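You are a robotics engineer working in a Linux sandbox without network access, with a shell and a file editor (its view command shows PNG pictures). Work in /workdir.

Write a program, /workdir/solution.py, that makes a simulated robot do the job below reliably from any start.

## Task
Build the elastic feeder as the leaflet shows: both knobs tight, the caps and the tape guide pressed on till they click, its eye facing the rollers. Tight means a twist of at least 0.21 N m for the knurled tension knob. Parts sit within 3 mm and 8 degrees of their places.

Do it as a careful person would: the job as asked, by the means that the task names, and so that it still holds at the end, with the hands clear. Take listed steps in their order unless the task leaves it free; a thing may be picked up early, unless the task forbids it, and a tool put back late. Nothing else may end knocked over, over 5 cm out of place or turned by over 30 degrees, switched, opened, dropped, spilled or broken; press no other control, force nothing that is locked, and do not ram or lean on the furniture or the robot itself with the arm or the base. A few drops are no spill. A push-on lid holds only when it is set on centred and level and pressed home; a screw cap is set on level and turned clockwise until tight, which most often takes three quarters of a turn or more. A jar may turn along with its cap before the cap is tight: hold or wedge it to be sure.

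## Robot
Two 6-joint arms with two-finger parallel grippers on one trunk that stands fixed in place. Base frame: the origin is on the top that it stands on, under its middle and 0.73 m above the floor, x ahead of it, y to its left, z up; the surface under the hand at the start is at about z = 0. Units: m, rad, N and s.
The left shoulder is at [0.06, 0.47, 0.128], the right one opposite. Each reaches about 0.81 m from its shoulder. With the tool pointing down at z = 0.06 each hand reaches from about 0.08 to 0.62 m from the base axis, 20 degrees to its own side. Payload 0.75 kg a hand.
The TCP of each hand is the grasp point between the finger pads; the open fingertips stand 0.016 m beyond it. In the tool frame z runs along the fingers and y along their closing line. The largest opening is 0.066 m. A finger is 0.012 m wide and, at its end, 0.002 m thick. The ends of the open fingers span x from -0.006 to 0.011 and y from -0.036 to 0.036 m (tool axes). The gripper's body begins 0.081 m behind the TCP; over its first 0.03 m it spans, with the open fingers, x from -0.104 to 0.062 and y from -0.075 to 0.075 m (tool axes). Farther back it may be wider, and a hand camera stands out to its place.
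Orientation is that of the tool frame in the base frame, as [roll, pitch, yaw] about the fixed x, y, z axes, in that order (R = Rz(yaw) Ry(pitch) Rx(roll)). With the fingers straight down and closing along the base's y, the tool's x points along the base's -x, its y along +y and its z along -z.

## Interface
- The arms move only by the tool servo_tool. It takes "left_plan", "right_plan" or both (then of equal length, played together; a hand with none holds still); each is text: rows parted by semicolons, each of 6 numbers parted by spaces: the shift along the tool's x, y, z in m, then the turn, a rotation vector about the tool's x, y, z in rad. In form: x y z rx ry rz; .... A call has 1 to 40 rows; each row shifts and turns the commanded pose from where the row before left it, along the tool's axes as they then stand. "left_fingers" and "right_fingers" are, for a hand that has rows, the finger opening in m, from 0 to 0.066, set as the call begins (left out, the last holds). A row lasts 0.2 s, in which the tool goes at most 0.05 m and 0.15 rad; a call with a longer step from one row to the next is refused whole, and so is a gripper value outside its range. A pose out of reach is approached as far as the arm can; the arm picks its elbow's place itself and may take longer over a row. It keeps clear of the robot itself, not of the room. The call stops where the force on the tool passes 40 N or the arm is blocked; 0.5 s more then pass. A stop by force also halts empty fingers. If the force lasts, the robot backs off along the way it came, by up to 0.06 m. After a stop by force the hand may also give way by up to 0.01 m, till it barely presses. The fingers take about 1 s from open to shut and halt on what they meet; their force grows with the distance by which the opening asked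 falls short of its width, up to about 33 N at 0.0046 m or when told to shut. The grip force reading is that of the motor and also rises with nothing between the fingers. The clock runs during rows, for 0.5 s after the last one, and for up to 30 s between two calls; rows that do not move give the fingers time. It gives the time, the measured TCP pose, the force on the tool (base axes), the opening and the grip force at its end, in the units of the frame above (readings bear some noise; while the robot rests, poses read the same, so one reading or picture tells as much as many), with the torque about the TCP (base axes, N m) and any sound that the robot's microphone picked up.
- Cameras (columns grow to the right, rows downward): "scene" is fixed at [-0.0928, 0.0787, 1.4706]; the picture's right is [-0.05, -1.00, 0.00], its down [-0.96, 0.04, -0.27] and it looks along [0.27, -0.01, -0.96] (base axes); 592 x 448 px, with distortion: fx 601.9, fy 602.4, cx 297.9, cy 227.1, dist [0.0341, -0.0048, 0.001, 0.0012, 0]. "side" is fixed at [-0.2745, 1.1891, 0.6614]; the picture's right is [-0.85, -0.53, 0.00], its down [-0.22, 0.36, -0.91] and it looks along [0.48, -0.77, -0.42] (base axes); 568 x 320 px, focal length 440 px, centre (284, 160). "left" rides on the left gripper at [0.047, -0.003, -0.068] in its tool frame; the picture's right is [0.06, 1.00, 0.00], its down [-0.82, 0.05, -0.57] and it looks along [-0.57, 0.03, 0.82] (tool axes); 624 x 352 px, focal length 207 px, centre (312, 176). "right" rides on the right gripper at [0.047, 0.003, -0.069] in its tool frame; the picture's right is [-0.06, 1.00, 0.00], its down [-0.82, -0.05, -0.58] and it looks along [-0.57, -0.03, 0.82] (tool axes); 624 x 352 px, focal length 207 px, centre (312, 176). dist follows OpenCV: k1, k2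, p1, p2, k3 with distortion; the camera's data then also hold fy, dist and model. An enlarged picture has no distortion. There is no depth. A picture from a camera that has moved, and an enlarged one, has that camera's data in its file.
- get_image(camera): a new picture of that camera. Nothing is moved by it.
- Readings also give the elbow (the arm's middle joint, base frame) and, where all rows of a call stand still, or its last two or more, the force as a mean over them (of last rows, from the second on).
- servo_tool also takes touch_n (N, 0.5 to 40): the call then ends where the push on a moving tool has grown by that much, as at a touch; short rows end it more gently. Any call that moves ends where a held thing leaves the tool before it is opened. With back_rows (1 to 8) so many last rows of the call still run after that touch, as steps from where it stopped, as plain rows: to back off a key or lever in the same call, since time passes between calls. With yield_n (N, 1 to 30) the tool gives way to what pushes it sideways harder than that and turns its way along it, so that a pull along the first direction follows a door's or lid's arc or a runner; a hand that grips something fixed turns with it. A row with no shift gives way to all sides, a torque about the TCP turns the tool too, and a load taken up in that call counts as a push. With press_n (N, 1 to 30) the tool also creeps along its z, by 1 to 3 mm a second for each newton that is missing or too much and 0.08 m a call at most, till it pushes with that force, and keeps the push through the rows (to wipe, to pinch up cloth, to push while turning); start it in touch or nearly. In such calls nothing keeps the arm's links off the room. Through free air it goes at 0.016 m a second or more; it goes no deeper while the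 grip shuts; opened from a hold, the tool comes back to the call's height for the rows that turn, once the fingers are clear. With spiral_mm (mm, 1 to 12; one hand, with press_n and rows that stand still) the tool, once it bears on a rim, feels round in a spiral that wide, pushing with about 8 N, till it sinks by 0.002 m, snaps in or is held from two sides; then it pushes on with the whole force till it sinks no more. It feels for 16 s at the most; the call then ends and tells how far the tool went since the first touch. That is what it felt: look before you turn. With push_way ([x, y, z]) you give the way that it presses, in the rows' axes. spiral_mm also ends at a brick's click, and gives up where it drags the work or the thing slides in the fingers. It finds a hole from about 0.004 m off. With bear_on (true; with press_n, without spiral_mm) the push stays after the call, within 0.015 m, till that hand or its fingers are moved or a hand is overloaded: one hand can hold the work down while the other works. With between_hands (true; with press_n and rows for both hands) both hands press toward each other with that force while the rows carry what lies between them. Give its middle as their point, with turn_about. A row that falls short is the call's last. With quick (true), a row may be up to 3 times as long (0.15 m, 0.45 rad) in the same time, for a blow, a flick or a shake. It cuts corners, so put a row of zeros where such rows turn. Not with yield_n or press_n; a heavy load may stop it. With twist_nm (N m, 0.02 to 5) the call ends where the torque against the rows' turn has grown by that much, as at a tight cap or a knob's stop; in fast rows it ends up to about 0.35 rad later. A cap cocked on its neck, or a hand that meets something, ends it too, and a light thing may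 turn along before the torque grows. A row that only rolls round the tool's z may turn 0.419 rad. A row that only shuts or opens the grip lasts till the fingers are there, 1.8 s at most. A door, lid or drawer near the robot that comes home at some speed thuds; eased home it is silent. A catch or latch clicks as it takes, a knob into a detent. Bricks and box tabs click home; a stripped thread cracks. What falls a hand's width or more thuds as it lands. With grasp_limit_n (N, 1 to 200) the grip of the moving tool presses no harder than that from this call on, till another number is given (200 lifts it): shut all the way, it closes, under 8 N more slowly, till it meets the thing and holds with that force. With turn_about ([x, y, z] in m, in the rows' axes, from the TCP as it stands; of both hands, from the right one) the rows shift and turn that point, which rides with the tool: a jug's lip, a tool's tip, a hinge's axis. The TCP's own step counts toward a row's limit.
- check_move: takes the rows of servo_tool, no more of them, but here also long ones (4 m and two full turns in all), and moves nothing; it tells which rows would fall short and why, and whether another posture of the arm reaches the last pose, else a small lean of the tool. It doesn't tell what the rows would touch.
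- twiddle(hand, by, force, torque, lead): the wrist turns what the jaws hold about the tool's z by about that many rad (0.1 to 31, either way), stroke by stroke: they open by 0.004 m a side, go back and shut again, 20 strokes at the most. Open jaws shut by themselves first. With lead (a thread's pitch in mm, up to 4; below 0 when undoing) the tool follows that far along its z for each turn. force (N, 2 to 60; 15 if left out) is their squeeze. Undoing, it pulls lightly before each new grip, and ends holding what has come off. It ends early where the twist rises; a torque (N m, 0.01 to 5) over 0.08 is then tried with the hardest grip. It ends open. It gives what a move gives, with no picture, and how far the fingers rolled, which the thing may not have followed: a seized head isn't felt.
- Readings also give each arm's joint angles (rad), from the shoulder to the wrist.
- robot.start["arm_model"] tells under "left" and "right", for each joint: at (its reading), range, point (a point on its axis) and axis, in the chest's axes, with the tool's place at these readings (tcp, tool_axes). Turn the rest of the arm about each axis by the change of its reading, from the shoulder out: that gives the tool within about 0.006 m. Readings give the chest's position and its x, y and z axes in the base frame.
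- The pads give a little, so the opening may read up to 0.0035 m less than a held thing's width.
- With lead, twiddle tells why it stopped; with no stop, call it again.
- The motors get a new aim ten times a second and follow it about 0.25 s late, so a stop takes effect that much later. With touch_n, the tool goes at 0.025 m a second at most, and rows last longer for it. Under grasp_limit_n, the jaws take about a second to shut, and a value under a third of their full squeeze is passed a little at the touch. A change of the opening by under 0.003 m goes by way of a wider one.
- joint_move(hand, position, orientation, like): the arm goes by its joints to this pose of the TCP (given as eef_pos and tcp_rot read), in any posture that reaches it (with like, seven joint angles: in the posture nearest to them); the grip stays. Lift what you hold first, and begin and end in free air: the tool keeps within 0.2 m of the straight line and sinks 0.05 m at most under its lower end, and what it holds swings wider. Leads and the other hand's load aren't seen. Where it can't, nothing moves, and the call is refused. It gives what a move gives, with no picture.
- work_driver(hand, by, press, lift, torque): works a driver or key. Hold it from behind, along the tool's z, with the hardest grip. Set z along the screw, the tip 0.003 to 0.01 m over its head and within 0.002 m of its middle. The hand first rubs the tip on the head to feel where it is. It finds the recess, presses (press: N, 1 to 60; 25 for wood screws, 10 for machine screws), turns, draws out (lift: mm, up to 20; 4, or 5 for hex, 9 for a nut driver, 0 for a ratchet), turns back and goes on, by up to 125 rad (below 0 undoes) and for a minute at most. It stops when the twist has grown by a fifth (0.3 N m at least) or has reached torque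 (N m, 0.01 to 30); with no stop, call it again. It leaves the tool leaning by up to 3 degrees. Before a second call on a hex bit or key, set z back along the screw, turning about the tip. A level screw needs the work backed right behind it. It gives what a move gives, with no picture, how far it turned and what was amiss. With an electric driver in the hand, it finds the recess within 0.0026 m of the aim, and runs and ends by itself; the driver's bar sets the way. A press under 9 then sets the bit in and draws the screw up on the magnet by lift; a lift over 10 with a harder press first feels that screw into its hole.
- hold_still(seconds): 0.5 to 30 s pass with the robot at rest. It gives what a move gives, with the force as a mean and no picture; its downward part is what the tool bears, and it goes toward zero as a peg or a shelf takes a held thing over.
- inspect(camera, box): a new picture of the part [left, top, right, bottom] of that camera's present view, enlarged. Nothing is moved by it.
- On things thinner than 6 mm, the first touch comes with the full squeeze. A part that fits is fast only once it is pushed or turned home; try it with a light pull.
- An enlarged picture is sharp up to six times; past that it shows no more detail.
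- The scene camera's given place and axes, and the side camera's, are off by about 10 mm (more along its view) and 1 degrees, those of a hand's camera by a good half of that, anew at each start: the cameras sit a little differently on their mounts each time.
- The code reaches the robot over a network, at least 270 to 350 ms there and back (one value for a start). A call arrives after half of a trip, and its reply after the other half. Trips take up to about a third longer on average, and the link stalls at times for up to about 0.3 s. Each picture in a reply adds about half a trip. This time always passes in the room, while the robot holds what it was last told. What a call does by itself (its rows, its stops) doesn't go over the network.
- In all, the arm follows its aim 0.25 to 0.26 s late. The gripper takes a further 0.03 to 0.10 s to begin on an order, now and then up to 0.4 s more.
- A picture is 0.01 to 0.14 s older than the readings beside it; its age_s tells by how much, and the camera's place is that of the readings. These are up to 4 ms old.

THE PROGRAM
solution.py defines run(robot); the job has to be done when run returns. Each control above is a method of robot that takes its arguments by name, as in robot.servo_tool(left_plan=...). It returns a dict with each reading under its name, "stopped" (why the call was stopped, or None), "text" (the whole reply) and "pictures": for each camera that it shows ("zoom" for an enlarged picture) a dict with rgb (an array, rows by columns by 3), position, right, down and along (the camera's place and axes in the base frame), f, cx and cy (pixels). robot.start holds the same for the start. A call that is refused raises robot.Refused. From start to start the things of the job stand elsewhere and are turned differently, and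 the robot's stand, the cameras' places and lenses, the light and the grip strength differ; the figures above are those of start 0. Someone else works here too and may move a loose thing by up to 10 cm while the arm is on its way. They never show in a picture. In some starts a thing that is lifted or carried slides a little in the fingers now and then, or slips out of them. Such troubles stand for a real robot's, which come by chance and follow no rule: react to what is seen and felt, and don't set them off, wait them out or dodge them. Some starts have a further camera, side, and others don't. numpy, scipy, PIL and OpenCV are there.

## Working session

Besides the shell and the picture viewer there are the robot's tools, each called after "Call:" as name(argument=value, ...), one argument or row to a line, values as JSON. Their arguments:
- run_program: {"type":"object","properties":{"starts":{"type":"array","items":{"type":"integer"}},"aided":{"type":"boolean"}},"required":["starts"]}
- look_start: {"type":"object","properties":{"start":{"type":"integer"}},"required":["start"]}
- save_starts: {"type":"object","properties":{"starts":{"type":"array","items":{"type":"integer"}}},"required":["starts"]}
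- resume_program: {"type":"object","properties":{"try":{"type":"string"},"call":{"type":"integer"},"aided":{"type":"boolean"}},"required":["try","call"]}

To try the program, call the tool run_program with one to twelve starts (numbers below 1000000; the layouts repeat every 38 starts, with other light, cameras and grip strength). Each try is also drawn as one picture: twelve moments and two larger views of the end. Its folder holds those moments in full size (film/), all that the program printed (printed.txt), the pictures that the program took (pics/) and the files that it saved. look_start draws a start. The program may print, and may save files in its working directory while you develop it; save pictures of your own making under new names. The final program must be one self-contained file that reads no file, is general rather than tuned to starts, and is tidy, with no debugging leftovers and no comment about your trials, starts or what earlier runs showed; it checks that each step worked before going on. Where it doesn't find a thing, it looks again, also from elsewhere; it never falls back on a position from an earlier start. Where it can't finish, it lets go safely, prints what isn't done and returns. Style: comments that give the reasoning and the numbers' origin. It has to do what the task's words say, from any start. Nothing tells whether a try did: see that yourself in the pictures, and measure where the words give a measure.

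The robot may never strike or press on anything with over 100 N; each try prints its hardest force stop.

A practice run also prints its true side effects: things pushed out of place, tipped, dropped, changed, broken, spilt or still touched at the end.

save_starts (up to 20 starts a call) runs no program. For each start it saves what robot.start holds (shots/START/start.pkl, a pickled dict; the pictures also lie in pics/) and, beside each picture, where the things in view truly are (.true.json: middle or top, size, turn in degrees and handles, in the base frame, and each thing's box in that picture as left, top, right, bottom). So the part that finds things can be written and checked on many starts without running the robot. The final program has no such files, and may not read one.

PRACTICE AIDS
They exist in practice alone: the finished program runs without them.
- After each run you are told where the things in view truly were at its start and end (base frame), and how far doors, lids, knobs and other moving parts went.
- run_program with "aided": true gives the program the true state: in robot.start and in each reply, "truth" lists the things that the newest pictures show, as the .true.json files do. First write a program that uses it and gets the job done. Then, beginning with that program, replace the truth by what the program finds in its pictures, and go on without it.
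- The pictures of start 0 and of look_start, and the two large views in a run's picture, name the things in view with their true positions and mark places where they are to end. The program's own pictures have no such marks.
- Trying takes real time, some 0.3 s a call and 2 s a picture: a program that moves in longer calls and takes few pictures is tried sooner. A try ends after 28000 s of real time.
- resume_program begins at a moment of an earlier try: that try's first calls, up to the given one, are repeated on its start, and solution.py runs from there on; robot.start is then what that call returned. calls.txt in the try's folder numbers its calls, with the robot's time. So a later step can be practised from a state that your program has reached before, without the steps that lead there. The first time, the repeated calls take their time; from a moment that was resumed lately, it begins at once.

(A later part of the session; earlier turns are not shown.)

```bash
cd /workdir && cat src/d_shapes.py src/f_table.py
```

```text
# ---------------------------------------------------------------- the parts' shapes

def ring(radius, height, count=48, at=(0, 0)):
    """Points round a level circle, with its directions and its outward sides."""
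    angle = np.arange(count) * 2 * np.pi / count
    outward = np.stack([np.cos(angle), np.sin(angle), 0 * angle], 1)
    return outward * np.reshape(radius, (-1, 1)) + np.outer(height, UP) + [*at, 0], np.cross(UP, outward), outward


def line(start, end, outward, count):
    start, end = np.asarray(start, float), np.asarray(end, float)
    points = start + (end - start) * (np.arange(count)[:, None] + 0.5) / count
    return points, np.tile(unit(end - start), (count, 1)), np.tile(outward, (count, 1))


def joined(edges):
    return [np.vstack(column) for column in zip(*edges)]


class Round:
    """A turned part. Its frame is at the middle of its foot, z along its axis; sizes are given in mm."""
    yaws = [0.0]

    def __init__(self, colour, across, height, hole, waist=None, shoulder=(0.6, 0.6)):
        self.colour, self.radius, self.height, self.hole = colour, across / 2 * MM, height * MM, hole / 2 * MM
        self.waist = self.radius if waist is None else waist / 2 * MM
        r, h, bevel = self.radius, self.height, 0.6 * MM
        self.section = [(r - bevel, 0), (r, bevel), (r, h - shoulder[1] * MM), (r - shoulder[0] * MM, h)]
        self.rim, self.top = self.section[-1][0], h
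        self.face = joined([ring(self.hole + (self.rim - self.hole) * share, h, 12) for share in (0.35, 0.75)])[0]
        self.bores, self.foot = np.array([[0, 0, h]]), ring(r, 0, 24)[0]

    def covers(self, x, y, margin):
        return np.hypot(x, y) < self.radius + margin

    def silhouette(self, eye):
        outward = ring(1, 0)[2]
        edges = [ring(*limb(self.section, outward @ eye, eye[2]))]
        if np.hypot(*eye[:2]) > 1.3 * self.radius:
            for sign in (-1, 1):
                side = about_z(heading(eye) + sign * np.arccos(self.waist / np.hypot(*eye[:2])))[:, 0]
                low, high = side * self.waist + UP * 0.2 * self.height, side * self.waist + UP * 0.7 * self.height
                edges.append(line(low, high, side, 2 + int(self.height / (4 * MM))))
        return joined(edges)

    def outline(self, eye):
        """The edges that an eye at this place sees: the silhouette, the near rim of the top, and the bore."""
        rim = ring(self.rim, self.height)
        edges = [self.silhouette(eye), [column[rim[2] @ eye > self.radius] for column in rim]]
        return joined(edges + ([ring(self.hole, self.height - 0.6 * MM, 20)] if self.hole else []))


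class Guide(Round):
    """The tape guide: a round body and, along its y, an eye of wire."""

    def __init__(self):
        super().__init__("yellow", 18, 24, 0, shoulder=(2, 3))
        self.top = 44.5 * MM
        # The wire hides the middle of the top, so the colour is taken at the shoulder.
        self.face = ring(7.5 * MM, 22 * MM, 16)[0]

    @staticmethod
    def wire(eye):
        edges = []
        for ends in (((0, -7, 43), (0, 7, 43)), ((0, -7, 25.2), (0, 7, 25.2)), ((0, 11, 29), (0, 11, 39)), ((0, -11, 29), (0, -11, 39))):
            points, along, _ = line(*np.array(ends) * MM, UP, 10)
            side = unit(np.cross(along, points - eye))
            edges += [(points + side * sign * 1.2 * MM, along, side * sign) for sign in (-1, 1)]
        return joined(edges)


class Bridge:
    """The bar over the rollers; its holes lie along its y. Its sides mirror the table, so only its top is used."""
    colour, yaws = "metal", np.arange(0, 180, 6) * DEG
    half, height, top, hole, radius = np.array([11, 56]) * MM, 9 * MM, 9 * MM, 3.5 * MM, 11 * MM
    bores = np.array([(0, y, 9) for y in (-42, 0, 42)]) * MM
    face = np.array([(x, y, 9) for x in (-7, 7) for y in np.linspace(-52, 52, 12)]) * MM
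    foot = np.array([(x, y, 0) for x in (-11, 0, 11) for y in np.linspace(-56, 56, 15)]) * MM

    def covers(self, x, y, margin):
        return (abs(x) < self.half[0] + margin) & (abs(y) < self.half[1] + margin)

    def silhouette(self, eye):
        x, y, z = *(self.half - 0.4 * MM), self.height - 0.2 * MM
        return joined([line((sign * x, 0.003 - y, z), (sign * x, y - 0.003, z), (sign, 0, 0), 28) for sign in (-1, 1)]
                      + [line((0.003 - x, sign * y, z), (x - 0.003, sign * y, z), (0, sign, 0), 10) for sign in (-1, 1)])

    def outline(self, eye):
        return joined([self.silhouette(eye)] + [ring(self.hole, self.height - 0.6 * MM, 20, bore[:2]) for bore in self.bores])


# Sizes as measured in enlarged pictures from the hands.
SHAPES = {
    "small roller": Round("white", 24, 30, 7, waist=22),
    "large roller": Round("orange", 32, 30, 7, waist=30),
    "bridge": Bridge(),
    "cap": Round("red", 16, 17, 0, shoulder=(3, 4)),
    "guide": Guide(),
    "pad": Round("red", 32, 8, 9),
    "plate": Round("metal", 58, 9, 9),
    "spool": Round("card", 55, 52, 9, waist=52),
    "collar": Round("blue", 26, 12, 9),
    "knob": Round("black", 29.4, 15, 8.8),
}


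# ---------------------------------------------------------------- a shape in a picture

def seen_at(picture, poses, points):
    """Pixels of the same points for many poses of their thing in the camera."""
    return picture.pixels(points @ poses[:, :3, :3].transpose(0, 2, 1) + poses[:, None, :3, 3])


def edge_match(picture, poses, edges, coarse):
    """For each pose, 0 to 1: how well these edges lie on changes of colour, give or take coarse."""
    points, _, outward = edges
    pixel = poses[0, 2, 3] / picture.focal[0]
    gap = max(0.6 * coarse, 1.1 * pixel)
    image = picture.smoothed(gap / pixel / 2)
    inner, outer = (seen_at(picture, poses, points + outward * sign * gap) for sign in (-1, 1))
    change = np.linalg.norm(picture.sample(outer, image) - picture.sample(inner, image), axis=-1)
    return (change / (change + 1.5) * picture.shows(inner, 1) * picture.shows(outer, 1)).mean(1)


def best_pose(picture, shape, guess, shifts, coarse):
    """Of the guess (thing in camera) with these shifts, the pose where outline and colours fit best, and its score."""
    poses = np.tile(guess, (len(shifts), 1, 1))
    poses[:, :3, 3] += shifts @ guess[:3, :3].T
    eye, colour = inverse(guess)[:3, 3], picture.likeness(shape.colour)
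    points, _, outward = shape.silhouette(eye)
    score = edge_match(picture, poses, shape.outline(eye), coarse)
    face = seen_at(picture, poses, shape.face)
    score += picture.sample(face, colour).mean(1)
    score -= picture.sample(seen_at(picture, poses, points + outward * 3.5 * MM), colour).mean(1) * (0.3 if shape.colour == "card" else 1)
    if shape.hole and shape.colour != "black":
        # A bore looks unlike the top round it.
        unlike = picture.sample(face, picture.tint).mean(1) - picture.sample(seen_at(picture, poses, shape.bores), picture.tint).mean(1)
        score -= (0.8 if shape.colour == "card" else 0.4) * np.clip(1 - np.linalg.norm(unlike, axis=1) / 0.35, 0, 1)
    return poses[np.argmax(score)], score.max() / 2


def grid(reach, step, heights=(0,)):
    steps = np.arange(-round(reach / step), round(reach / step) + 1) * step
    return np.array([(x, y, z) for x in steps for y in steps for z in heights])


def fit_shape(picture, shape, pose, prior_pose, spread):
    """Refines pose (thing in camera) on the edges within a millimetre of its outline.

    spread: how far the thing may be from prior_pose, as a step small(six).
    Returns the pose and the share of the outline in view that lies on an edge.
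    """
    scale = picture.focal[0] / pose[2, 3] * MM
    image, gap = picture.smoothed(max(0.7, 0.1 * scale)), max(1.0, 0.12 * scale)
    for reach in (1.2, 0.7, 0.5):
        points, along, outward = shape.outline(inverse(pose)[:3, 3])
        at, normal = edge_normals(picture, pose, points, along, outward)
        steps = np.linspace(-1, 1, 25) * max(reach * scale, 1.5)
        ahead, behind = (picture.sample(at[:, None] + normal[:, None] * (steps[:, None] + d), image) for d in (gap, -gap))
        strength = np.linalg.norm(ahead - behind, axis=-1)
        best = np.argmax(strength, 1)
        shown = picture.shows(at, steps[-1] + gap + 1)
        seen = shown & (best > 0) & (best < len(steps) - 1) & (strength.max(1) > 0.4)
        if seen.sum() < 15:
            return pose, 0.0
        pose, _, miss = fit_outline(picture, pose, points[seen], (at + normal * steps[best, None])[seen], normal[seen],
                                    max(0.4, 0.15 * scale), prior_pose, np.diag(1 / np.square(spread)))
    return pose, (abs(miss) < max(0.7, 0.35 * scale)).sum() / shown.sum()


def turn_to_eye(picture, pose, span):
    """The guide's pose (in the camera), turned about its axis by at most span so that its y lies along the eye."""
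    poses = np.array([pose @ frame(turn=about_z(yaw)) for yaw in np.arange(-span, span, 1.5 * DEG)])
    return poses[np.argmax([edge_match(picture, T[None], Guide.wire(inverse(T)[:3, 3]), 0.8 * MM)[0] for T in poses])]


def winding_shade(picture, pose):
    """How bright a spool's winding is (about -1.4 black, -0.25 white), or None where its flange hides it."""
    eye, shape = inverse(pose)[:3, 3], SHAPES["spool"]
    if np.hypot(*eye[:2]) < shape.radius + 0.1 * eye[2]:
        return None
    points = np.array([about_z(heading(eye) + a)[:, 0] * shape.waist + UP * z for a in (-0.2, 0, 0.2) for z in (0.014, 0.02, 0.026)])
    at = seen_at(picture, pose[None], points)
    return float(np.median(picture.sample(at, picture.tint)[..., 2])) if picture.shows(at).all() else None


# ---------------------------------------------------------------- the job, as the leaflet gives it

# The base's pins in its own frame, x toward the rollers: (x, y, radius, top) in mm, measured in close pictures.
PINS = {name: np.array(size) * MM for name, size in {
    "front pin": (64, -42, 3, 60.5), "middle pin": (64, 0, 3, 52.5), "back pin": (64, 42, 3, 60.5), "end pin": (120, 0, 3, 26),
    "outer spindle": (-98, 12, 4, 104.5), "inner spindle": (-18, 12, 4, 104.5)}.items()}


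class Step:
    """One part onto one pin. height: where its foot ends, in mm; the stack under it adds up to that."""

    def __init__(self, kind, pin, height, winding=None):
        self.kind, self.pin, self.winding = kind, pin, winding
        self.seat = frame((*PINS[pin][:2], height * MM))
        # Where the part first meets a pin: the bridge goes over the two taller ones first.
        self.entry = PINS["front pin" if kind == "bridge" else pin][3]

    def __str__(self):
        return "the %s on the %s" % (" ".join(filter(None, [self.winding, self.kind])), self.pin)


STEPS = [Step("small roller", "front pin", 13), Step("large roller", "middle pin", 13), Step("small roller", "back pin", 13),
         Step("bridge", "middle pin", 43), Step("cap", "front pin", 52), Step("cap", "back pin", 52), Step("guide", "end pin", 13),
         Step("pad", "outer spindle", 13), Step("pad", "inner spindle", 13),
         Step("plate", "outer spindle", 21), Step("plate", "inner spindle", 21),
         Step("spool", "outer spindle", 30, "black"), Step("spool", "inner spindle", 30, "white"),
         Step("collar", "outer spindle", 82), Step("collar", "inner spindle", 82),
         Step("knob", "outer spindle", 94), Step("knob", "inner spindle", 94)]


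class Part:
    def __init__(self, kind, pose, score):
        self.kind, self.shape, self.pose, self.score = kind, SHAPES[kind], pose, score
        self.seat = None  # its frame on the base, once it is fitted
        self.shades = []

    @property
    def position(self):
        return self.pose[:3, 3]

    @property
    def winding(self):
        if not self.shades:
            return None
        return "black" if np.median(self.shades) < -0.9 else "white"

    def overlaps(self, other):
        for a, b in ((self, other), (other, self)):
            x, y, _ = apply(inverse(a.pose), b.position)
            if a.shape.covers(x, y, b.shape.radius - 4 * MM):
                return True
        return False

    def seen(self, picture, pose):
        """Takes over a sighting (pose in the camera). Parts stand upright; only two have a direction."""
        if self.kind == "guide":
            pose = turn_to_eye(picture, pose, 90 * DEG)
        if self.kind == "spool":
            shade = winding_shade(picture, pose)
            self.shades += [] if shade is None else [shade]
        pose, yaw = picture.pose @ pose, heading(self.pose[:, 0])
        if self.kind in ("bridge", "guide"):
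            # Half a turn changes nothing about them.
            yaw += wrap(2 * (heading(pose[:, 0]) - yaw)) / 2
        self.pose = frame((*pose[:2, 3], self.position[2]), about_z(yaw))


# ---------------------------------------------------------------- what stands in the way

class Relief:
    """The height of everything on the table, each thing widened by a margin."""
    CORNER, CELL = np.array([-0.3, -1.0]), 2 * MM

    def __init__(self, margin):
        self.margin, self.heights = margin, np.zeros((650, 1000), np.float32)

    def add_post(self, at, radius, top):
        middle = (np.asarray(at[:2]) - self.CORNER) / self.CELL
        radius = (radius + self.margin) / self.CELL
        low, high = np.maximum(middle - radius, 0).astype(int), np.maximum(middle + radius + 2, 0).astype(int)
        window = self.heights[low[0]:high[0], low[1]:high[1]]
        i, j = np.indices(window.shape)
        np.maximum(window, top * (np.hypot(i + low[0] - middle[0], j + low[1] - middle[1]) <= radius), out=window)

    def add_block(self, pose, half, top):
        corners = apply(pose, np.array([[1, 1, 0], [1, -1, 0], [-1, -1, 0], [-1, 1, 0]]) * [*(half + self.margin), 0])
        layer = np.zeros_like(self.heights)
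        cv2.fillConvexPoly(layer, np.round((corners[:, :2] - self.CORNER) / self.CELL)[:, ::-1].astype(np.int32), float(top))
        np.maximum(self.heights, layer, out=self.heights)

    def add_part(self, part, pose):
        if part.kind == "bridge":
            self.add_block(pose, part.shape.half, pose[2, 3] + part.shape.top)
        else:
            # The guide's eye is wider than its body.
            self.add_post(pose[:3, 3], 13 * MM if part.kind == "guide" else part.shape.radius, pose[2, 3] + part.shape.top)

    def cells(self, points):
        return tuple(np.clip(np.round((points[:, :2] - self.CORNER) / self.CELL).astype(int), 0, np.array(self.heights.shape) - 1).T)

    def headroom(self, points):
        """How far the lowest of these points is above what lies under it."""
        return (points[:, 2] - self.heights[self.cells(points)]).min()

    def hides(self, point, eye):
        return self.headroom(point + unit(eye - point) * np.arange(0, min(0.6, np.linalg.norm(eye - point)), self.CELL)[:, None]) < 0


def lattice(xs, ys, z):
    return np.array([(x, y, z) for x in xs for y in ys], float) * MM


# The gripper's underside in the tool frame: the body, the camera's housing, the bracket opposite, the wrist.
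BODY = np.vstack([lattice(np.linspace(-36, 36, 10), np.linspace(-75, 75, 19), -80),
                  lattice(np.linspace(38, 66, 5), np.linspace(-13, 13, 4), -61),
                  lattice(np.linspace(-106, -40, 9), np.linspace(-26, 26, 7), -85),
                  lattice(np.linspace(-115, 45, 9), np.linspace(-45, 45, 5), -150),
                  lattice(np.linspace(-50, 50, 5), np.linspace(-50, 50, 5), -220)])
# A finger's outer side: (z, from x, to x, thickness) in mm; it grows from the tip toward the body.
FINGER = [(16, -3, 8, 3), (8, -6, 11, 6), (0, -8, 13, 10), (-10, -11, 16, 14), (-20, -14, 19, 18), (-40, -22, 25, 26), (-60, -25, 25, 26)]


def hand_points(*openings):
    fingers = [lattice(np.linspace(x0, x1, 5), [sign * (opening / MM / 2 + y) for sign in (-1, 1) for y in (1, thick)], z)
               for z, x0, x1, thick in FINGER for opening in openings]
    return np.vstack([BODY] + fingers)


# The score from which a sighting counts. The guide's wire and the spools' wood-like card lower theirs.
SURE = {kind: {"guide": 0.5, "spool": 0.66}.get(kind, 0.76) for kind in SHAPES}


class Table:
    """What is known of the things on the table."""

    def __init__(self, calibration):
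        self.calibration, self.leaflet = calibration, None
        self.loose, self.fitted = [], []
        self.refuted = []  # sightings that a close look didn't bear out

    def wanted(self, kind):
        return sum(step.kind == kind for step in STEPS) - sum(part.kind == kind for part in self.fitted)

    def missing(self):
        return [kind for kind in SHAPES if sum(part.kind == kind for part in self.loose) < self.wanted(kind)]

    def level(self, position):
        """The height of what a part here stands on."""
        return BASE_TOP if (abs(apply(inverse(self.calibration.base), position)[:2]) < BASE_HALF).all() else 0.0

    def relief(self, margin, without=()):
        relief, base = Relief(margin), self.calibration.base
        relief.add_block(base, BASE_HALF, BASE_TOP)
        for x, y, radius, top in PINS.values():
            relief.add_post(apply(base, [x, y, 0]), radius, top)
        for part in self.loose + self.fitted:
            if part not in without:
                relief.add_part(part, part.pose if part.seat is None else base @ part.seat)
        # The robot's own pole and feet.
        relief.add_post((0.03, 0), 0.06, 0.04)
        relief.add_post((0.03, 0), 0.03, 1.0)
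        for shoulder in SHOULDER.values():
            relief.add_post(shoulder, 0.105, 0.02)
            relief.add_post(shoulder, 0.07, 0.2)
        if self.leaflet is not None:
            # A stair over the sloping card, and the prop behind it.
            back, half, high = LEAFLET
            for share in np.arange(0, 1, 1 / 12):
                front = share * back
                relief.add_block(self.leaflet @ frame((0.15 + front / 2, 0, 0)), np.array([0.15 - front / 2, half + 5 * MM]), high * (share + 1 / 12))
        return relief

    def absorb(self, picture, area=AREA, lenience=0.0):
        """Brings the list of loose parts up to date with what this picture shows of the area."""
        screen, eye = self.relief(1 * MM, self.loose), picture.pose[:3, 3]
        sightings = find_parts(picture, [kind for kind in SHAPES if self.wanted(kind)], self.level, area)
        taken = []
        for score, kind, pose in sorted(sightings, key=lambda sighting: -sighting[0]):
            new = Part(kind, pose, score)
            if score < SURE[kind] - lenience or screen.hides(apply(pose, UP * new.shape.height), eye) \
                    or any(new.overlaps(part) for part in taken) \
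                    or any(part.kind == kind and new.overlaps(part) and score < part.score + 0.08 for part in self.refuted):
                continue
            # A far view can be off by more than a small part's size.
            rivals = [part for part in self.loose if new.overlaps(part)
                      or part.kind == kind and part not in taken and np.linalg.norm(part.position - new.position) < 0.03]
            if any(part.kind != kind and part.score - SURE[part.kind] > score - SURE[kind] + 0.05 for part in rivals):
                continue
            part = next((part for part in rivals if part.kind == kind), None)
            if part is None:
                part = Part(kind, frame((0, 0, self.level(new.position))), score)
                #D dbg('new', kind, new.position[:2].round(3), round(score, 2), [p.kind for p in rivals])
            part.seen(picture, inverse(picture.pose) @ pose)
            part.score = max(part.score, score)
            self.loose = [other for other in self.loose if other not in rivals] + [part]
            taken.append(part)
        # A part is gone where bare wood shows all over its place.
        for part in [part for part in self.loose if part not in taken and part.kind != "spool"]:
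            at = picture.project(apply(part.pose, grid(part.shape.radius + 6 * MM, 2 * MM, [part.shape.height])))[None]
            if picture.shows(at).all() and picture.sample(at, picture.likeness("wood")).mean() > 0.95:
                #D dbg('gone', part.kind, part.position[:2].round(3))
                self.loose.remove(part)
```

```bash
cd /workdir && cat src/h_work.py
```

```text
# ---------------------------------------------------------------- doing the job

class Setback(Exception):
    """Something went wrong that a fresh attempt can mend."""


class Unfinished(Exception):
    """The job can't go on."""


def resting(arm, aside=False):
    """Where an idle hand waits: out of the other's way, or (aside) out of the scene camera's view as well."""
    sign = np.sign(SHOULDER[arm.side][1])
    return pointing_down((0.12, 0.76 * sign, 0.3), 1.36 * sign) if aside else pointing_down((0.33, 0.5 * sign, 0.3), 0)


def view_of(arm, point, back, height, yaw=0.0, tilt=0.0):
    """A tool pose whose camera looks at point from the shoulder's side, drawn in until the arm reaches it."""
    way = heading(point - SHOULDER[arm.side])
    for back in back + np.arange(0, 0.4, 0.02):
        pose = pointing_down((*(point - about_z(way)[:, 0] * back)[:2], height), way + yaw, tilt)
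        if arm.reaches(pose):
            return pose
    return None


class Job:
    # Views of the base (back, height, yaw, tilt) that differ enough to tell the joints' offsets apart.
    VIEWS = [(0.1, 0.24, 0, 0), (0.1, 0.2, 1.3, 0), (0.1, 0.2, -1.3, 0), (0.02, 0.17, 0, 0.45), (0.2, 0.2, 0, 0.3)]

    def __init__(self, robot):
        self.calibration = Calibration()
        self.arms = [Arm(robot, side, self.calibration) for side in SHOULDER]
        self.overview, self.table = Overview(robot), Table(self.calibration)

    # ------------------------------------------------------------ moving

    def check(self, arm):
        if arm.load and arm.width < 2 * arm.load.shape.radius - 8 * MM:
            raise Setback("the %s slipped out" % arm.load.kind)
        if arm.reply["stopped"]:
            raise Setback("the %s arm was stopped: %s" % (arm.side, arm.reply["stopped"]))

    def travel(self, arm, goal, fingers=None):
        """Takes a hand over everything on the table to goal, after the other has made room."""
        other = self.arms[arm is self.arms[0]]
        for mover, pose in ((other, resting(other)), (arm, goal)):
            if mover is other and abs(other.pose[1, 3]) > 0.45 and other.pose[2, 3] > 0.25:
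                continue
            points = hand_points(mover.width, fingers or mover.width)
            if mover.load:
                points = np.vstack([points, apply(inverse(mover.grip), mover.load.shape.foot)])
            way = route(mover, pose, points, *(self.table.relief(margin, [mover.load]) for margin in (15 * MM, 2 * MM)))
            mover.trim[:] = 0
            mover.go(*way, fingers=fingers if mover is arm else None, rest=1)
            self.check(mover)

    def clear_view(self):
        for arm in self.arms:
            if np.linalg.norm((arm.pose - resting(arm, aside=True))[:3, 3]) > 0.08:
                self.travel(arm, resting(arm, aside=True))
        return self.overview.look()

    def sweep(self, near=None):
        """Pictures from the hands, with the area that each shows well; first those closest to near."""
        spots = [(arm, SHOULDER[arm.side] + about_z(angle * np.sign(SHOULDER[arm.side][1]))[:, 0] * reach)
                 for arm in self.arms for angle, reach in ((0.3, 0.34), (0.2, 0.56), (-0.3, 0.56), (-0.5, 0.3), (-0.75, 0.56), (-1.2, 0.45))]
        if near is not None:
            spots.sort(key=lambda spot: np.linalg.norm((spot[1] - near)[:2]))
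        for arm, spot in spots:
            yield self.look_down(arm, spot), around(spot, 0.2)

    def look_down(self, arm, spot):
        pose = view_of(arm, spot, 0.1, 0.22)
        self.travel(arm, resting(arm) if pose is None else pose, fingers=0.066)
        return arm.look()

    def nearest_arm(self, position):
        return min(self.arms, key=lambda arm: np.linalg.norm(position - SHOULDER[arm.side]))

    # ------------------------------------------------------------ getting to know the table

    def base_in(self, picture):
        """The base's pose in this picture's camera, the right way round, or None."""
        place = find_base(picture)
        spread = np.diag([0.02, 0.02, 0.03, 0.02, 0.02, 0.05]) ** 2
        fit = place is not None and fit_base(picture, inverse(picture.pose) @ on_table(*place), spread, 30)
        verdict = lettering(picture, fit[0]) if fit else 0
        #D dbg('base_in', place, verdict)
        if abs(verdict) < 0.08:
            return None
        return fit[0] if verdict > 0 else fit[0] @ frame(turn=about_z(np.pi))

    def locate_base(self):
        """Finds the base anew: in the scene picture, else with the hands."""
        for picture, _ in chain([(self.clear_view(), AREA)], self.sweep(np.array([0.25, 0, 0]))):
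            pose = self.base_in(picture)
            if pose is not None:
                pose = picture.pose @ pose
                return self.calibration.place_base([*pose[:2, 3], heading(pose[:, 0])], 0.02)
        raise Unfinished("the feeder base isn't to be found")

    def calibrate(self, arm):
        """Looks at the base from several sides until the arm's errors are known; returns the pictures."""
        for _ in range(3):
            pictures = []
            for view in self.VIEWS:
                pose = view_of(arm, self.calibration.base[:3, 3], *view)
                if pose is not None:
                    self.travel(arm, pose, fingers=0.066)
                    picture = arm.look()
                    if self.calibration.see_base(arm.side, arm.q, picture, 60 if len(pictures) < 3 else 14) is not None:
                        pictures.append((picture, arm.q))
            if len(pictures) >= len(self.VIEWS) - 1:
                for picture, q in pictures:
                    picture.pose = self.calibration.camera(arm.side, q)
                return [picture for picture, _ in pictures]
            self.locate_base()
        raise Unfinished("the %s hand can't make out the base" % arm.side)

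    def prepare(self):
        for arm in self.arms:
            arm.jump(resting(arm))
        self.locate_base()
        pictures = [picture for arm in self.arms for picture in self.calibrate(arm)]
        whole = self.clear_view()
        pose = self.base_in(whole)
        if pose is not None:
            correction = self.calibration.base @ inverse(pose) @ inverse(whole.pose)
            # A camera is a few centimetres and degrees off at most; more would mean that the base has moved.
            if np.linalg.norm((whole.pose @ pose - self.calibration.base)[:3, 3]) < 0.06 and np.linalg.norm(turn_of(correction)) < 6 * DEG:
                self.overview.correction, whole.pose = correction, correction @ whole.pose
        self.table.leaflet = find_leaflet(pictures + [whole])
        #D dbg('leaflet', None if self.table.leaflet is None else self.table.leaflet[:2, 3])
        for picture in self.overview.tiles(whole, places_in(AREA, 0.02)):
            self.table.absorb(picture)
        # Every part is also something to keep clear of, so all are sought before any is touched.
        for picture in pictures:
            if self.table.missing():
                self.table.absorb(picture, around(self.calibration.base[:3, 3], 0.25))
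        if self.table.missing():
            for picture, area in self.sweep():
                self.table.absorb(picture, area)
                if not self.table.missing():
                    break
        #D dbg('missing', self.table.missing())

    def search(self, found, near):
        """Looks again until found(): from above the place near, then everywhere, each time less strictly."""
        def looks():
            if near is not None:
                yield self.look_down(self.nearest_arm(near), near), around(near, 0.18)
            whole = self.clear_view()
            for area in ([] if near is None else [around(near, 0.12)]) + [AREA]:
                for picture in self.overview.tiles(whole, places_in(area, 0.02)):
                    yield picture, AREA
            yield from self.sweep(near)

        for lenience in (0, 0.1, 0.2):
            for picture, area in looks():
                self.table.absorb(picture, area, lenience)
                if found():
                    return True
        return False

    # ------------------------------------------------------------ close looks

    def measure(self, arm, part, slack):
        """Brings a loose part's place up to date from an enlarged picture; a part that isn't there is struck off."""
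        picture = arm.zoom_on(part.shape, part.pose, slack + 4 * MM)
        guess = inverse(picture.pose) @ part.pose
        pose, score = max((best_pose(picture, part.shape, guess @ frame(turn=about_z(turn)), grid(slack, 1.2 * MM), 1.2 * MM)
                           for turn in (np.arange(-6, 7, 2) * DEG if part.kind == "bridge" else [0])), key=lambda fit: fit[1])
        pose, share = fit_shape(picture, part.shape, pose, pose, [0.01, 0.01, 0.5 * MM, 0.003, 0.003, 0.05])
        #D before = part.pose; note_fit('table', part, picture, pose, score, share)
        if score < SURE[part.kind] - 0.15 or share < 0.4:
            self.table.loose.remove(part)
            self.table.refuted.append(part)
            raise Setback("the %s isn't where it was seen" % part.kind)
        part.seen(picture, pose)
        #D dbg('measure', part.kind, ((part.pose - before)[:2, 3] / MM).round(1), 'yaw', round(heading(part.pose[:, 0]) / DEG), 'z', round((picture.pose @ pose)[2, 3] / MM, 1), round(score, 2), round(share, 2))

    def see_load(self, arm):
        """Measures how the held part sits in the fingers, where it may have slid or tipped."""
        part = arm.load
        for reach, leans in ((2 * MM, [0]), (9 * MM, np.arange(-24, 25, 6) * DEG)):
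            picture = arm.zoom_on(part.shape, arm.pose @ inverse(arm.grip), reach + 3 * MM)
            tool, fits = inverse(picture.pose) @ arm.pose, []
            # It can only move along the pads and turn about the line between them.
            shifts = np.array([(x, y, z) for x, z, _ in grid(reach, MM) for y in (-MM, 0, MM)])
            for lean in leans:
                held = frame((0, 0, 0.008), about_y(lean)) @ frame((0, 0, -0.008)) @ inverse(arm.grip)
                fits.append(best_pose(picture, part.shape, tool @ held, shifts @ held[:3, :3], 1.2 * MM))
            pose, score = max(fits, key=lambda fit: fit[1])
            pose, share = fit_shape(picture, part.shape, pose, pose, [3 * MM] * 3 + [0.03, 0.03, 0.02])
            #D note_fit('hand', part, picture, pose, score, share); d = six_of(arm.grip @ inverse(tool) @ pose); dbg('load', part.kind, ((inverse(tool) @ pose)[:3, 3] / MM).round(1), 'moved', (d[:3] / MM).round(1), (d[3:] / DEG).round(1), round(score, 2), round(share, 2))
            if score > SURE[part.kind] - 0.2 and share > 0.6:
                arm.grip = inverse(turn_to_eye(picture, pose, 20 * DEG) if part.kind == "guide" else pose) @ tool
                return
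        raise Setback("the %s isn't seen in the hand" % part.kind)

    def see_base(self, arm):
        """The base's pose as this hand sees it now; what is left of the arm's errors is then the same for both."""
        picture = arm.look()
        self.calibration.loosen_base(0.3 * MM)
        pose = self.calibration.see_base(arm.side, arm.q, picture, 14)
        if pose is None:
            self.base_lost = True
            raise Setback("the base isn't where it was")
        return self.calibration.camera(arm.side, arm.q) @ pose

    def height_on_pin(self, arm, part, step, base, low, high):
        """How high a part is on its pin, sought between low and high, or None if it isn't on it."""
        seat = base @ frame((*step.seat[:2, 3], (low + high) / 2))
        picture = arm.zoom_on(part.shape, seat, (high - low) / 3 + 4 * MM)
        heights = np.arange(low, high, 0.7 * MM) - (low + high) / 2
        pose, score = best_pose(picture, part.shape, inverse(picture.pose) @ seat, grid(0.7 * MM, 0.7 * MM, heights), 1 * MM)
        # The pin holds it to within half a millimetre sideways.
        height = apply(inverse(base) @ picture.pose, pose[:3, 3])[2]
        on_pin = inverse(picture.pose) @ base @ frame((*step.seat[:2, 3], height))
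        pose, share = fit_shape(picture, part.shape, pose, on_pin, [0.3 * MM, 0.3 * MM, 3 * MM, 0.01, 0.01, 0.02])
        found = inverse(base) @ picture.pose @ pose
        #D note_fit('pin', part, picture, pose, score, share, inverse(picture.pose) @ base @ step.seat); dbg('on pin', part.kind, ((found - step.seat)[:3, 3] / MM).round(1), round(score, 2), round(share, 2))
        return found[2, 3] if share > 0.5 else None

    # ------------------------------------------------------------ taking and putting down

    def shut_on(self, arm, part):
        arm.set_fingers(0)
        # The pads give, and a waist is narrower than the rim.
        return -5 * MM < arm.width - 2 * part.shape.radius < 2 * MM

    def pick(self, carry, winding):
        arm, part = carry.arm, carry.part
        planned, opening = part.pose, opening_for(part, carry.source.gap)
        self.travel(arm, shifted(part.pose @ carry.grip, UP * max(rise_over(part) + 0.03, 0.065)), fingers=opening)
        self.table.absorb(arm.look(), around(part.position, 0.1))
        if part not in self.table.loose:
            raise Setback("the %s has gone" % part.kind)
        self.measure(arm, part, 10 * MM)
        if winding and part.winding != winding:
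            raise Setback("this spool isn't the %s one" % winding)
        site = Site(reliefs_for(self.table, part), part, part.pose, carry.source.rise, carry.source.gap)
        if site.cost(arm, carry.grip) > carry.source.cost(arm, carry.grip) + 2.5 or abs(six_of(inverse(planned) @ part.pose)[5]) > 0.3:
            raise Setback("things lie otherwise than planned")
        arm.settle(shifted(part.pose @ carry.grip, UP * (rise_over(part) + 6 * MM)), 1 * MM, 1)
        self.measure(arm, part, 4 * MM)
        arm.settle(part.pose @ carry.grip, 1.2 * MM, 1)
        self.check(arm)
        if not self.shut_on(arm, part):
            raise Setback("the fingers missed the %s" % part.kind)
        # From here on the part's frame is turned so that it ends square with its target's.
        arm.load, arm.grip = part, frame(turn=about_z(carry.spin)) @ inverse(part.pose) @ arm.pose
        self.see_load(arm)

    def release(self, arm, gap):
        part, arm.load = arm.load, None
        arm.set_fingers(opening_for(part, gap))
        return part

    def withdraw(self, arm, by):
        arm.go(shifted(arm.aimed_pose, UP * by), step=0.015)

    def put_down(self, arm, site):
        part = arm.load
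        self.travel(arm, shifted(site.pose @ arm.grip, UP * 0.07))
        self.table.absorb(arm.look(), around(site.pose[:3, 3], 0.08))
        self.see_load(arm)
        if self.table.relief(3 * MM, [part]).headroom(apply(site.pose, part.shape.foot)) < 0:
            raise Setback("the place to put the %s down is taken" % part.kind)
        arm.settle(shifted(site.pose @ arm.grip, UP * 0.012), 2 * MM, 1)
        arm.go(shifted(site.pose @ arm.grip, -UP * 2 * MM), step=0.004, rest=2)
        self.check(arm)
        pose = arm.pose @ inverse(arm.grip)
        part.pose = on_table(*pose[:2, 3], heading(pose[:, 0]) if part.kind in ("bridge", "guide") else 0)
        self.release(arm, WIDE_GAP)
        self.table.loose.append(part)
        self.withdraw(arm, rise_over(part) + 0.02)

    # ------------------------------------------------------------ fitting a part

    @staticmethod
    def tool_for(arm, step, base, height):
        return base @ frame((*step.seat[:2, 3], height)) @ arm.grip

    def offset(self, arm, step):
        """Looks at the held part and the base: the base's pose, the part's worst miss sideways, and its height."""
        self.see_load(arm)
        base = self.see_base(arm)
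        pose, bores = inverse(base) @ arm.pose @ inverse(arm.grip), arm.load.shape.bores * [1, 1, 0]
        miss = np.linalg.norm((apply(pose, bores) - apply(step.seat, bores))[:, :2], axis=1).max()
        #D dbg('offset', ((pose - step.seat)[:2, 3] / MM).round(2), 'miss %.2f' % (miss / MM), 'over entry %.1f' % ((pose[2, 3] - step.entry) / MM), (turn_of(pose) / DEG).round(1))
        return base, miss, pose[2, 3]

    def thread(self, arm, step):
        """Lines the held part up over its pin and lowers it onto the tip; returns the base's pose."""
        self.travel(arm, self.tool_for(arm, step, self.calibration.base, step.entry + 0.018))
        for _ in range(3):
            for _ in range(5):
                base, miss, height = self.offset(arm, step)
                # A bore is 0.5 mm wider in radius than its pin, and the bevels lead in as much again.
                if miss < 0.7 * MM and height < step.entry + 7 * MM:
                    break
                seated = self.tool_for(arm, step, base, step.seat[2, 3])
                room = self.table.relief(0, [arm.load]).headroom(apply(seated, hand_points(arm.width)))
                if not arm.reaches(seated) or room < -2 * MM:
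                    raise Setback("the %s sits too badly in the fingers" % step.kind)
                arm.settle(self.tool_for(arm, step, base, step.entry + 4 * MM))
                self.check(arm)
            arm.go(self.tool_for(arm, step, base, step.entry - 8 * MM), step=0.003, rest=2)
            self.check(arm)
            base, miss, height = self.offset(arm, step)
            # A knob sinks 3 mm, to the start of its thread.
            if miss < 1.5 * MM and height < step.entry - (1.6 if step.kind == "knob" else 3.5) * MM:
                return base
            arm.go(self.tool_for(arm, step, base, step.entry + 0.012), step=0.005, rest=1)
            self.check(arm)
        raise Setback("the %s won't go onto the pin" % step.kind)

    def press(self, arm, step, base):
        """Takes the held part down its pin. The soft arm pushes with 1 to 2 N for each mm that it aims too low."""
        bottom = step.seat[2, 3]
        if step.kind in ("cap", "guide"):
            for depth in np.arange(2, 19, 2) * MM:
                if "snap" not in arm.heard and not arm.reply["stopped"]:
                    arm.go(self.tool_for(arm, step, base, bottom - depth), step=0.002, rest=2)
        elif step.kind != "knob":
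            arm.go(self.tool_for(arm, step, base, bottom - 3 * MM), step=0.006, rest=2)
        height = (inverse(base) @ arm.pose @ inverse(arm.grip))[2, 3]
        #D dbg('pressed', step.kind, 'height %.1f' % ((height - bottom) / MM), arm.heard)
        # Easing off keeps the hand from lurching down as it opens, but it must not pull.
        if arm.aimed_pose[2, 3] < arm.pose[2, 3] - 4 * MM:
            arm.go(self.tool_for(arm, step, base, height - 2 * MM), rest=1)
        return height

    def seat(self, arm, step):
        """Puts the held part on its pin and sees that it is home; returns it."""
        arm.heard = ""
        base = self.thread(arm, step)
        # A knob is home, for now, at the start of its thread.
        bottom = step.entry - 3.2 * MM if step.kind == "knob" else step.seat[2, 3]
        for attempt in range(3):
            height = self.press(arm, step, base)
            part = self.release(arm, NARROW_GAP)
            base = self.see_base(arm)
            height = self.height_on_pin(arm, part, step, base, bottom - 4 * MM, max(height, bottom) + 8 * MM)
            if height is None:
                self.withdraw(arm, step.entry - bottom + rise_over(part) + 0.01)
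                raise Setback("the %s isn't on its pin" % step.kind)
            if height < bottom + 2.5 * MM and ("snap" in arm.heard or step.kind not in ("cap", "guide")):
                self.withdraw(arm, max(step.entry - bottom, part.shape.top) + 0.01)
                return part
            tool = inverse(base) @ arm.pose
            arm.grip = grip_on(part, yaw_of(tool), np.arccos(-tool[2, 2]))
            arm.settle(self.tool_for(arm, step, base, height), 1 * MM, 1)
            if not self.shut_on(arm, part):
                break
            arm.load = part
        arm.load = None
        raise Unfinished("%s won't go home" % step)

    def tighten(self, knob, step):
        """Screws a knob down, stroke by stroke, until it takes a twist well over the 0.21 N m asked."""
        # The reading includes about 0.05 N m of friction; the fingers slip at about 0.55 N m.
        tight, pitch = 0.36, 1.25 * MM
        height, turned, felt = step.entry - 3.2 * MM, 0.0, False
        plan = plan_strokes(self.table, self.arms, knob, self.calibration.base @ frame((*step.seat[:2, 3], height)))
        if plan is None:
            raise Unfinished("no hand can turn %s" % step)
        arm, tilt, yaws = plan

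        def tool(base, yaw, rise=0.0):
            centre = apply(base, (*step.seat[:2, 3], max(height - pitch * turned / (2 * np.pi), step.seat[2, 3]) + rise))
            return frame(centre, self.calibration.base[:3, :3]) @ grip_on(knob, yaw, tilt)

        self.travel(arm, tool(self.calibration.base, yaws[0], rise_over(knob) + 0.012), fingers=opening_for(knob, WIDE_GAP))
        # The thread is 39 rad long.
        while turned < 60:
            base = self.see_base(arm)
            arm.settle(tool(base, yaws[0]), 0.8 * MM, 2)
            self.check(arm)
            if not self.shut_on(arm, knob):
                raise Setback("the fingers missed the knob")
            yaw = yaws[0]
            arm.go(tool(base, yaw, -1.5 * MM), rest=1)
            while yaw > yaws[-1] + 0.02 and not (felt and arm.twist > tight):
                # The twist grows by 0.75 N m per rad, so once it is felt the steps are small.
                ahead = [max(yaw - 0.08, yaws[-1])] if felt else yaws[yaws < yaw - 0.02]
                reply = arm.follow([arm.readings_at(tool(base, a, -1.5 * MM)) for a in ahead], rest=1, twist_nm=0.5 if felt else 0.15)
                yaw = ahead[-1] + wrap(yaw_of(inverse(self.calibration.base) @ arm.aimed_pose) - ahead[-1])
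                if reply["stopped"]:
                    yaw = yaws[0] - (yaws[0] - yaw + 0.2) % (2 * np.pi) + 0.2
                felt = arm.twist > 0.12 or bool(reply["stopped"])
                #D dbg('stroke', round(turned + yaws[0] - yaw, 2), 'twist %.3f' % arm.twist, 'lag %.3f' % ((arm.aim - arm.q)[5] * 14.9), reply['stopped'] or '')
            done, turned = felt and arm.twist > tight, turned + yaws[0] - yaw
            arm.set_fingers(opening_for(knob, WIDE_GAP))
            if done:
                seen = self.height_on_pin(arm, knob, step, self.see_base(arm), step.seat[2, 3] - 4 * MM, step.entry)
                self.withdraw(arm, rise_over(knob) + 0.02)
                if seen is None or seen > step.seat[2, 3] + 3 * MM:
                    raise Unfinished("%s is tight before it is down" % step)
                return
            arm.follow([arm.readings_at(tool(base, a)) for a in yaws[yaws > yaw][::2][::-1]], rest=1)
        raise Unfinished("%s doesn't get tight" % step)

    # ------------------------------------------------------------ one step, with fresh attempts

    def candidates(self, step):
        return [part for part in self.table.loose if part.kind == step.kind and part.winding in (step.winding, None)]

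    def recover(self):
        """Frees both hands: what is still held is put down, what was dropped is forgotten, to be sought again."""
        for arm in self.arms:
            part = arm.load
            if part and arm.width > 2 * part.shape.radius - 8 * MM:
                self.travel(arm, shifted(arm.aimed_pose, UP * 0.02))
                reliefs = reliefs_for(self.table, part)
                options = [(site.cost(arm, frame(turn=about_z(yaw)) @ arm.grip), yaw, site)
                           for site in free_sites(reliefs, part, [part.position, SHOULDER[arm.side]], 10)
                           for yaw in ([0, np.pi] if part.kind in ("bridge", "guide") else np.arange(0, 360, 20) * DEG)]
                _, yaw, site = min(options, key=lambda option: option[0])
                arm.grip = frame(turn=about_z(yaw)) @ arm.grip
                self.put_down(arm, site)
            elif part:
                arm.load, self.hint = None, arm.pose[:3, 3] * [1, 1, 0]
            elif arm.width < 0.06 and arm.pose[2, 3] < 0.14:
                arm.set_fingers(max(arm.width + 0.008, 0.03))
        if self.base_lost:
            self.locate_base()
            self.calibrate(self.nearest_arm(self.calibration.base[:3, 3]))
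            self.base_lost = False

    def attempt(self, step):
        """One carry toward this step; returns the part once it is fitted."""
        if not self.search_for(step):
            raise Unfinished("the %s isn't to be found" % step.kind)
        cost, carry, direct = min((plan_step(self.table, self.arms, part, step) for part in self.candidates(step)),
                                  key=lambda plan: plan[0] - 10 * plan[1].part.score)
        arm, part = carry.arm, carry.part
        self.hint = part.position
        #D dbg('==', step, arm.side, 'cost %.1f' % cost, 'direct' if direct else 'via %s' % carry.target.pose[:2, 3], part.position[:2].round(3), 'tilt %.2f' % np.arccos(-carry.grip[2, 2]))
        if not np.isfinite(cost):
            self.table.absorb(self.look_down(self.nearest_arm(part.position), part.position), around(part.position, 0.15))
            raise Setback("no hand can take the %s" % part.kind)
        self.pick(carry, step.winding)
        self.table.loose.remove(part)
        if direct:
            return self.seat(arm, step)
        return self.put_down(arm, carry.target)

    def search_for(self, step):
        return self.candidates(step) or self.search(lambda: self.candidates(step), self.hint)

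    def insist(self, action, *arguments):
        """Repeats an action, with the hands freed after each setback, until it returns something."""
        troubled = False
        for _ in range(12):
            try:
                if troubled:
                    self.recover()
                troubled, result = False, action(*arguments)
                if result is not None:
                    return result
            except Setback as setback:
                #D dbg('SETBACK', setback)
                troubled, reason = True, setback
        raise Unfinished(reason)

    def do(self, step):
        self.hint = None
        part = self.insist(self.attempt, step)
        part.seat = step.seat
        self.table.fitted.append(part)
        if step.kind == "knob":
            self.insist(lambda: self.tighten(part, step) or True)
        #D note_step(self, step)


def run(robot):
    job = Job(robot)
    job.base_lost = False
    #D KEEP['job'] = job
    try:
        job.prepare()
        for step in STEPS:
            job.do(step)
        job.clear_view()
        print("The feeder is built.")
    except (Unfinished, Setback) as reason:
        print("Not done: %s" % reason)
```

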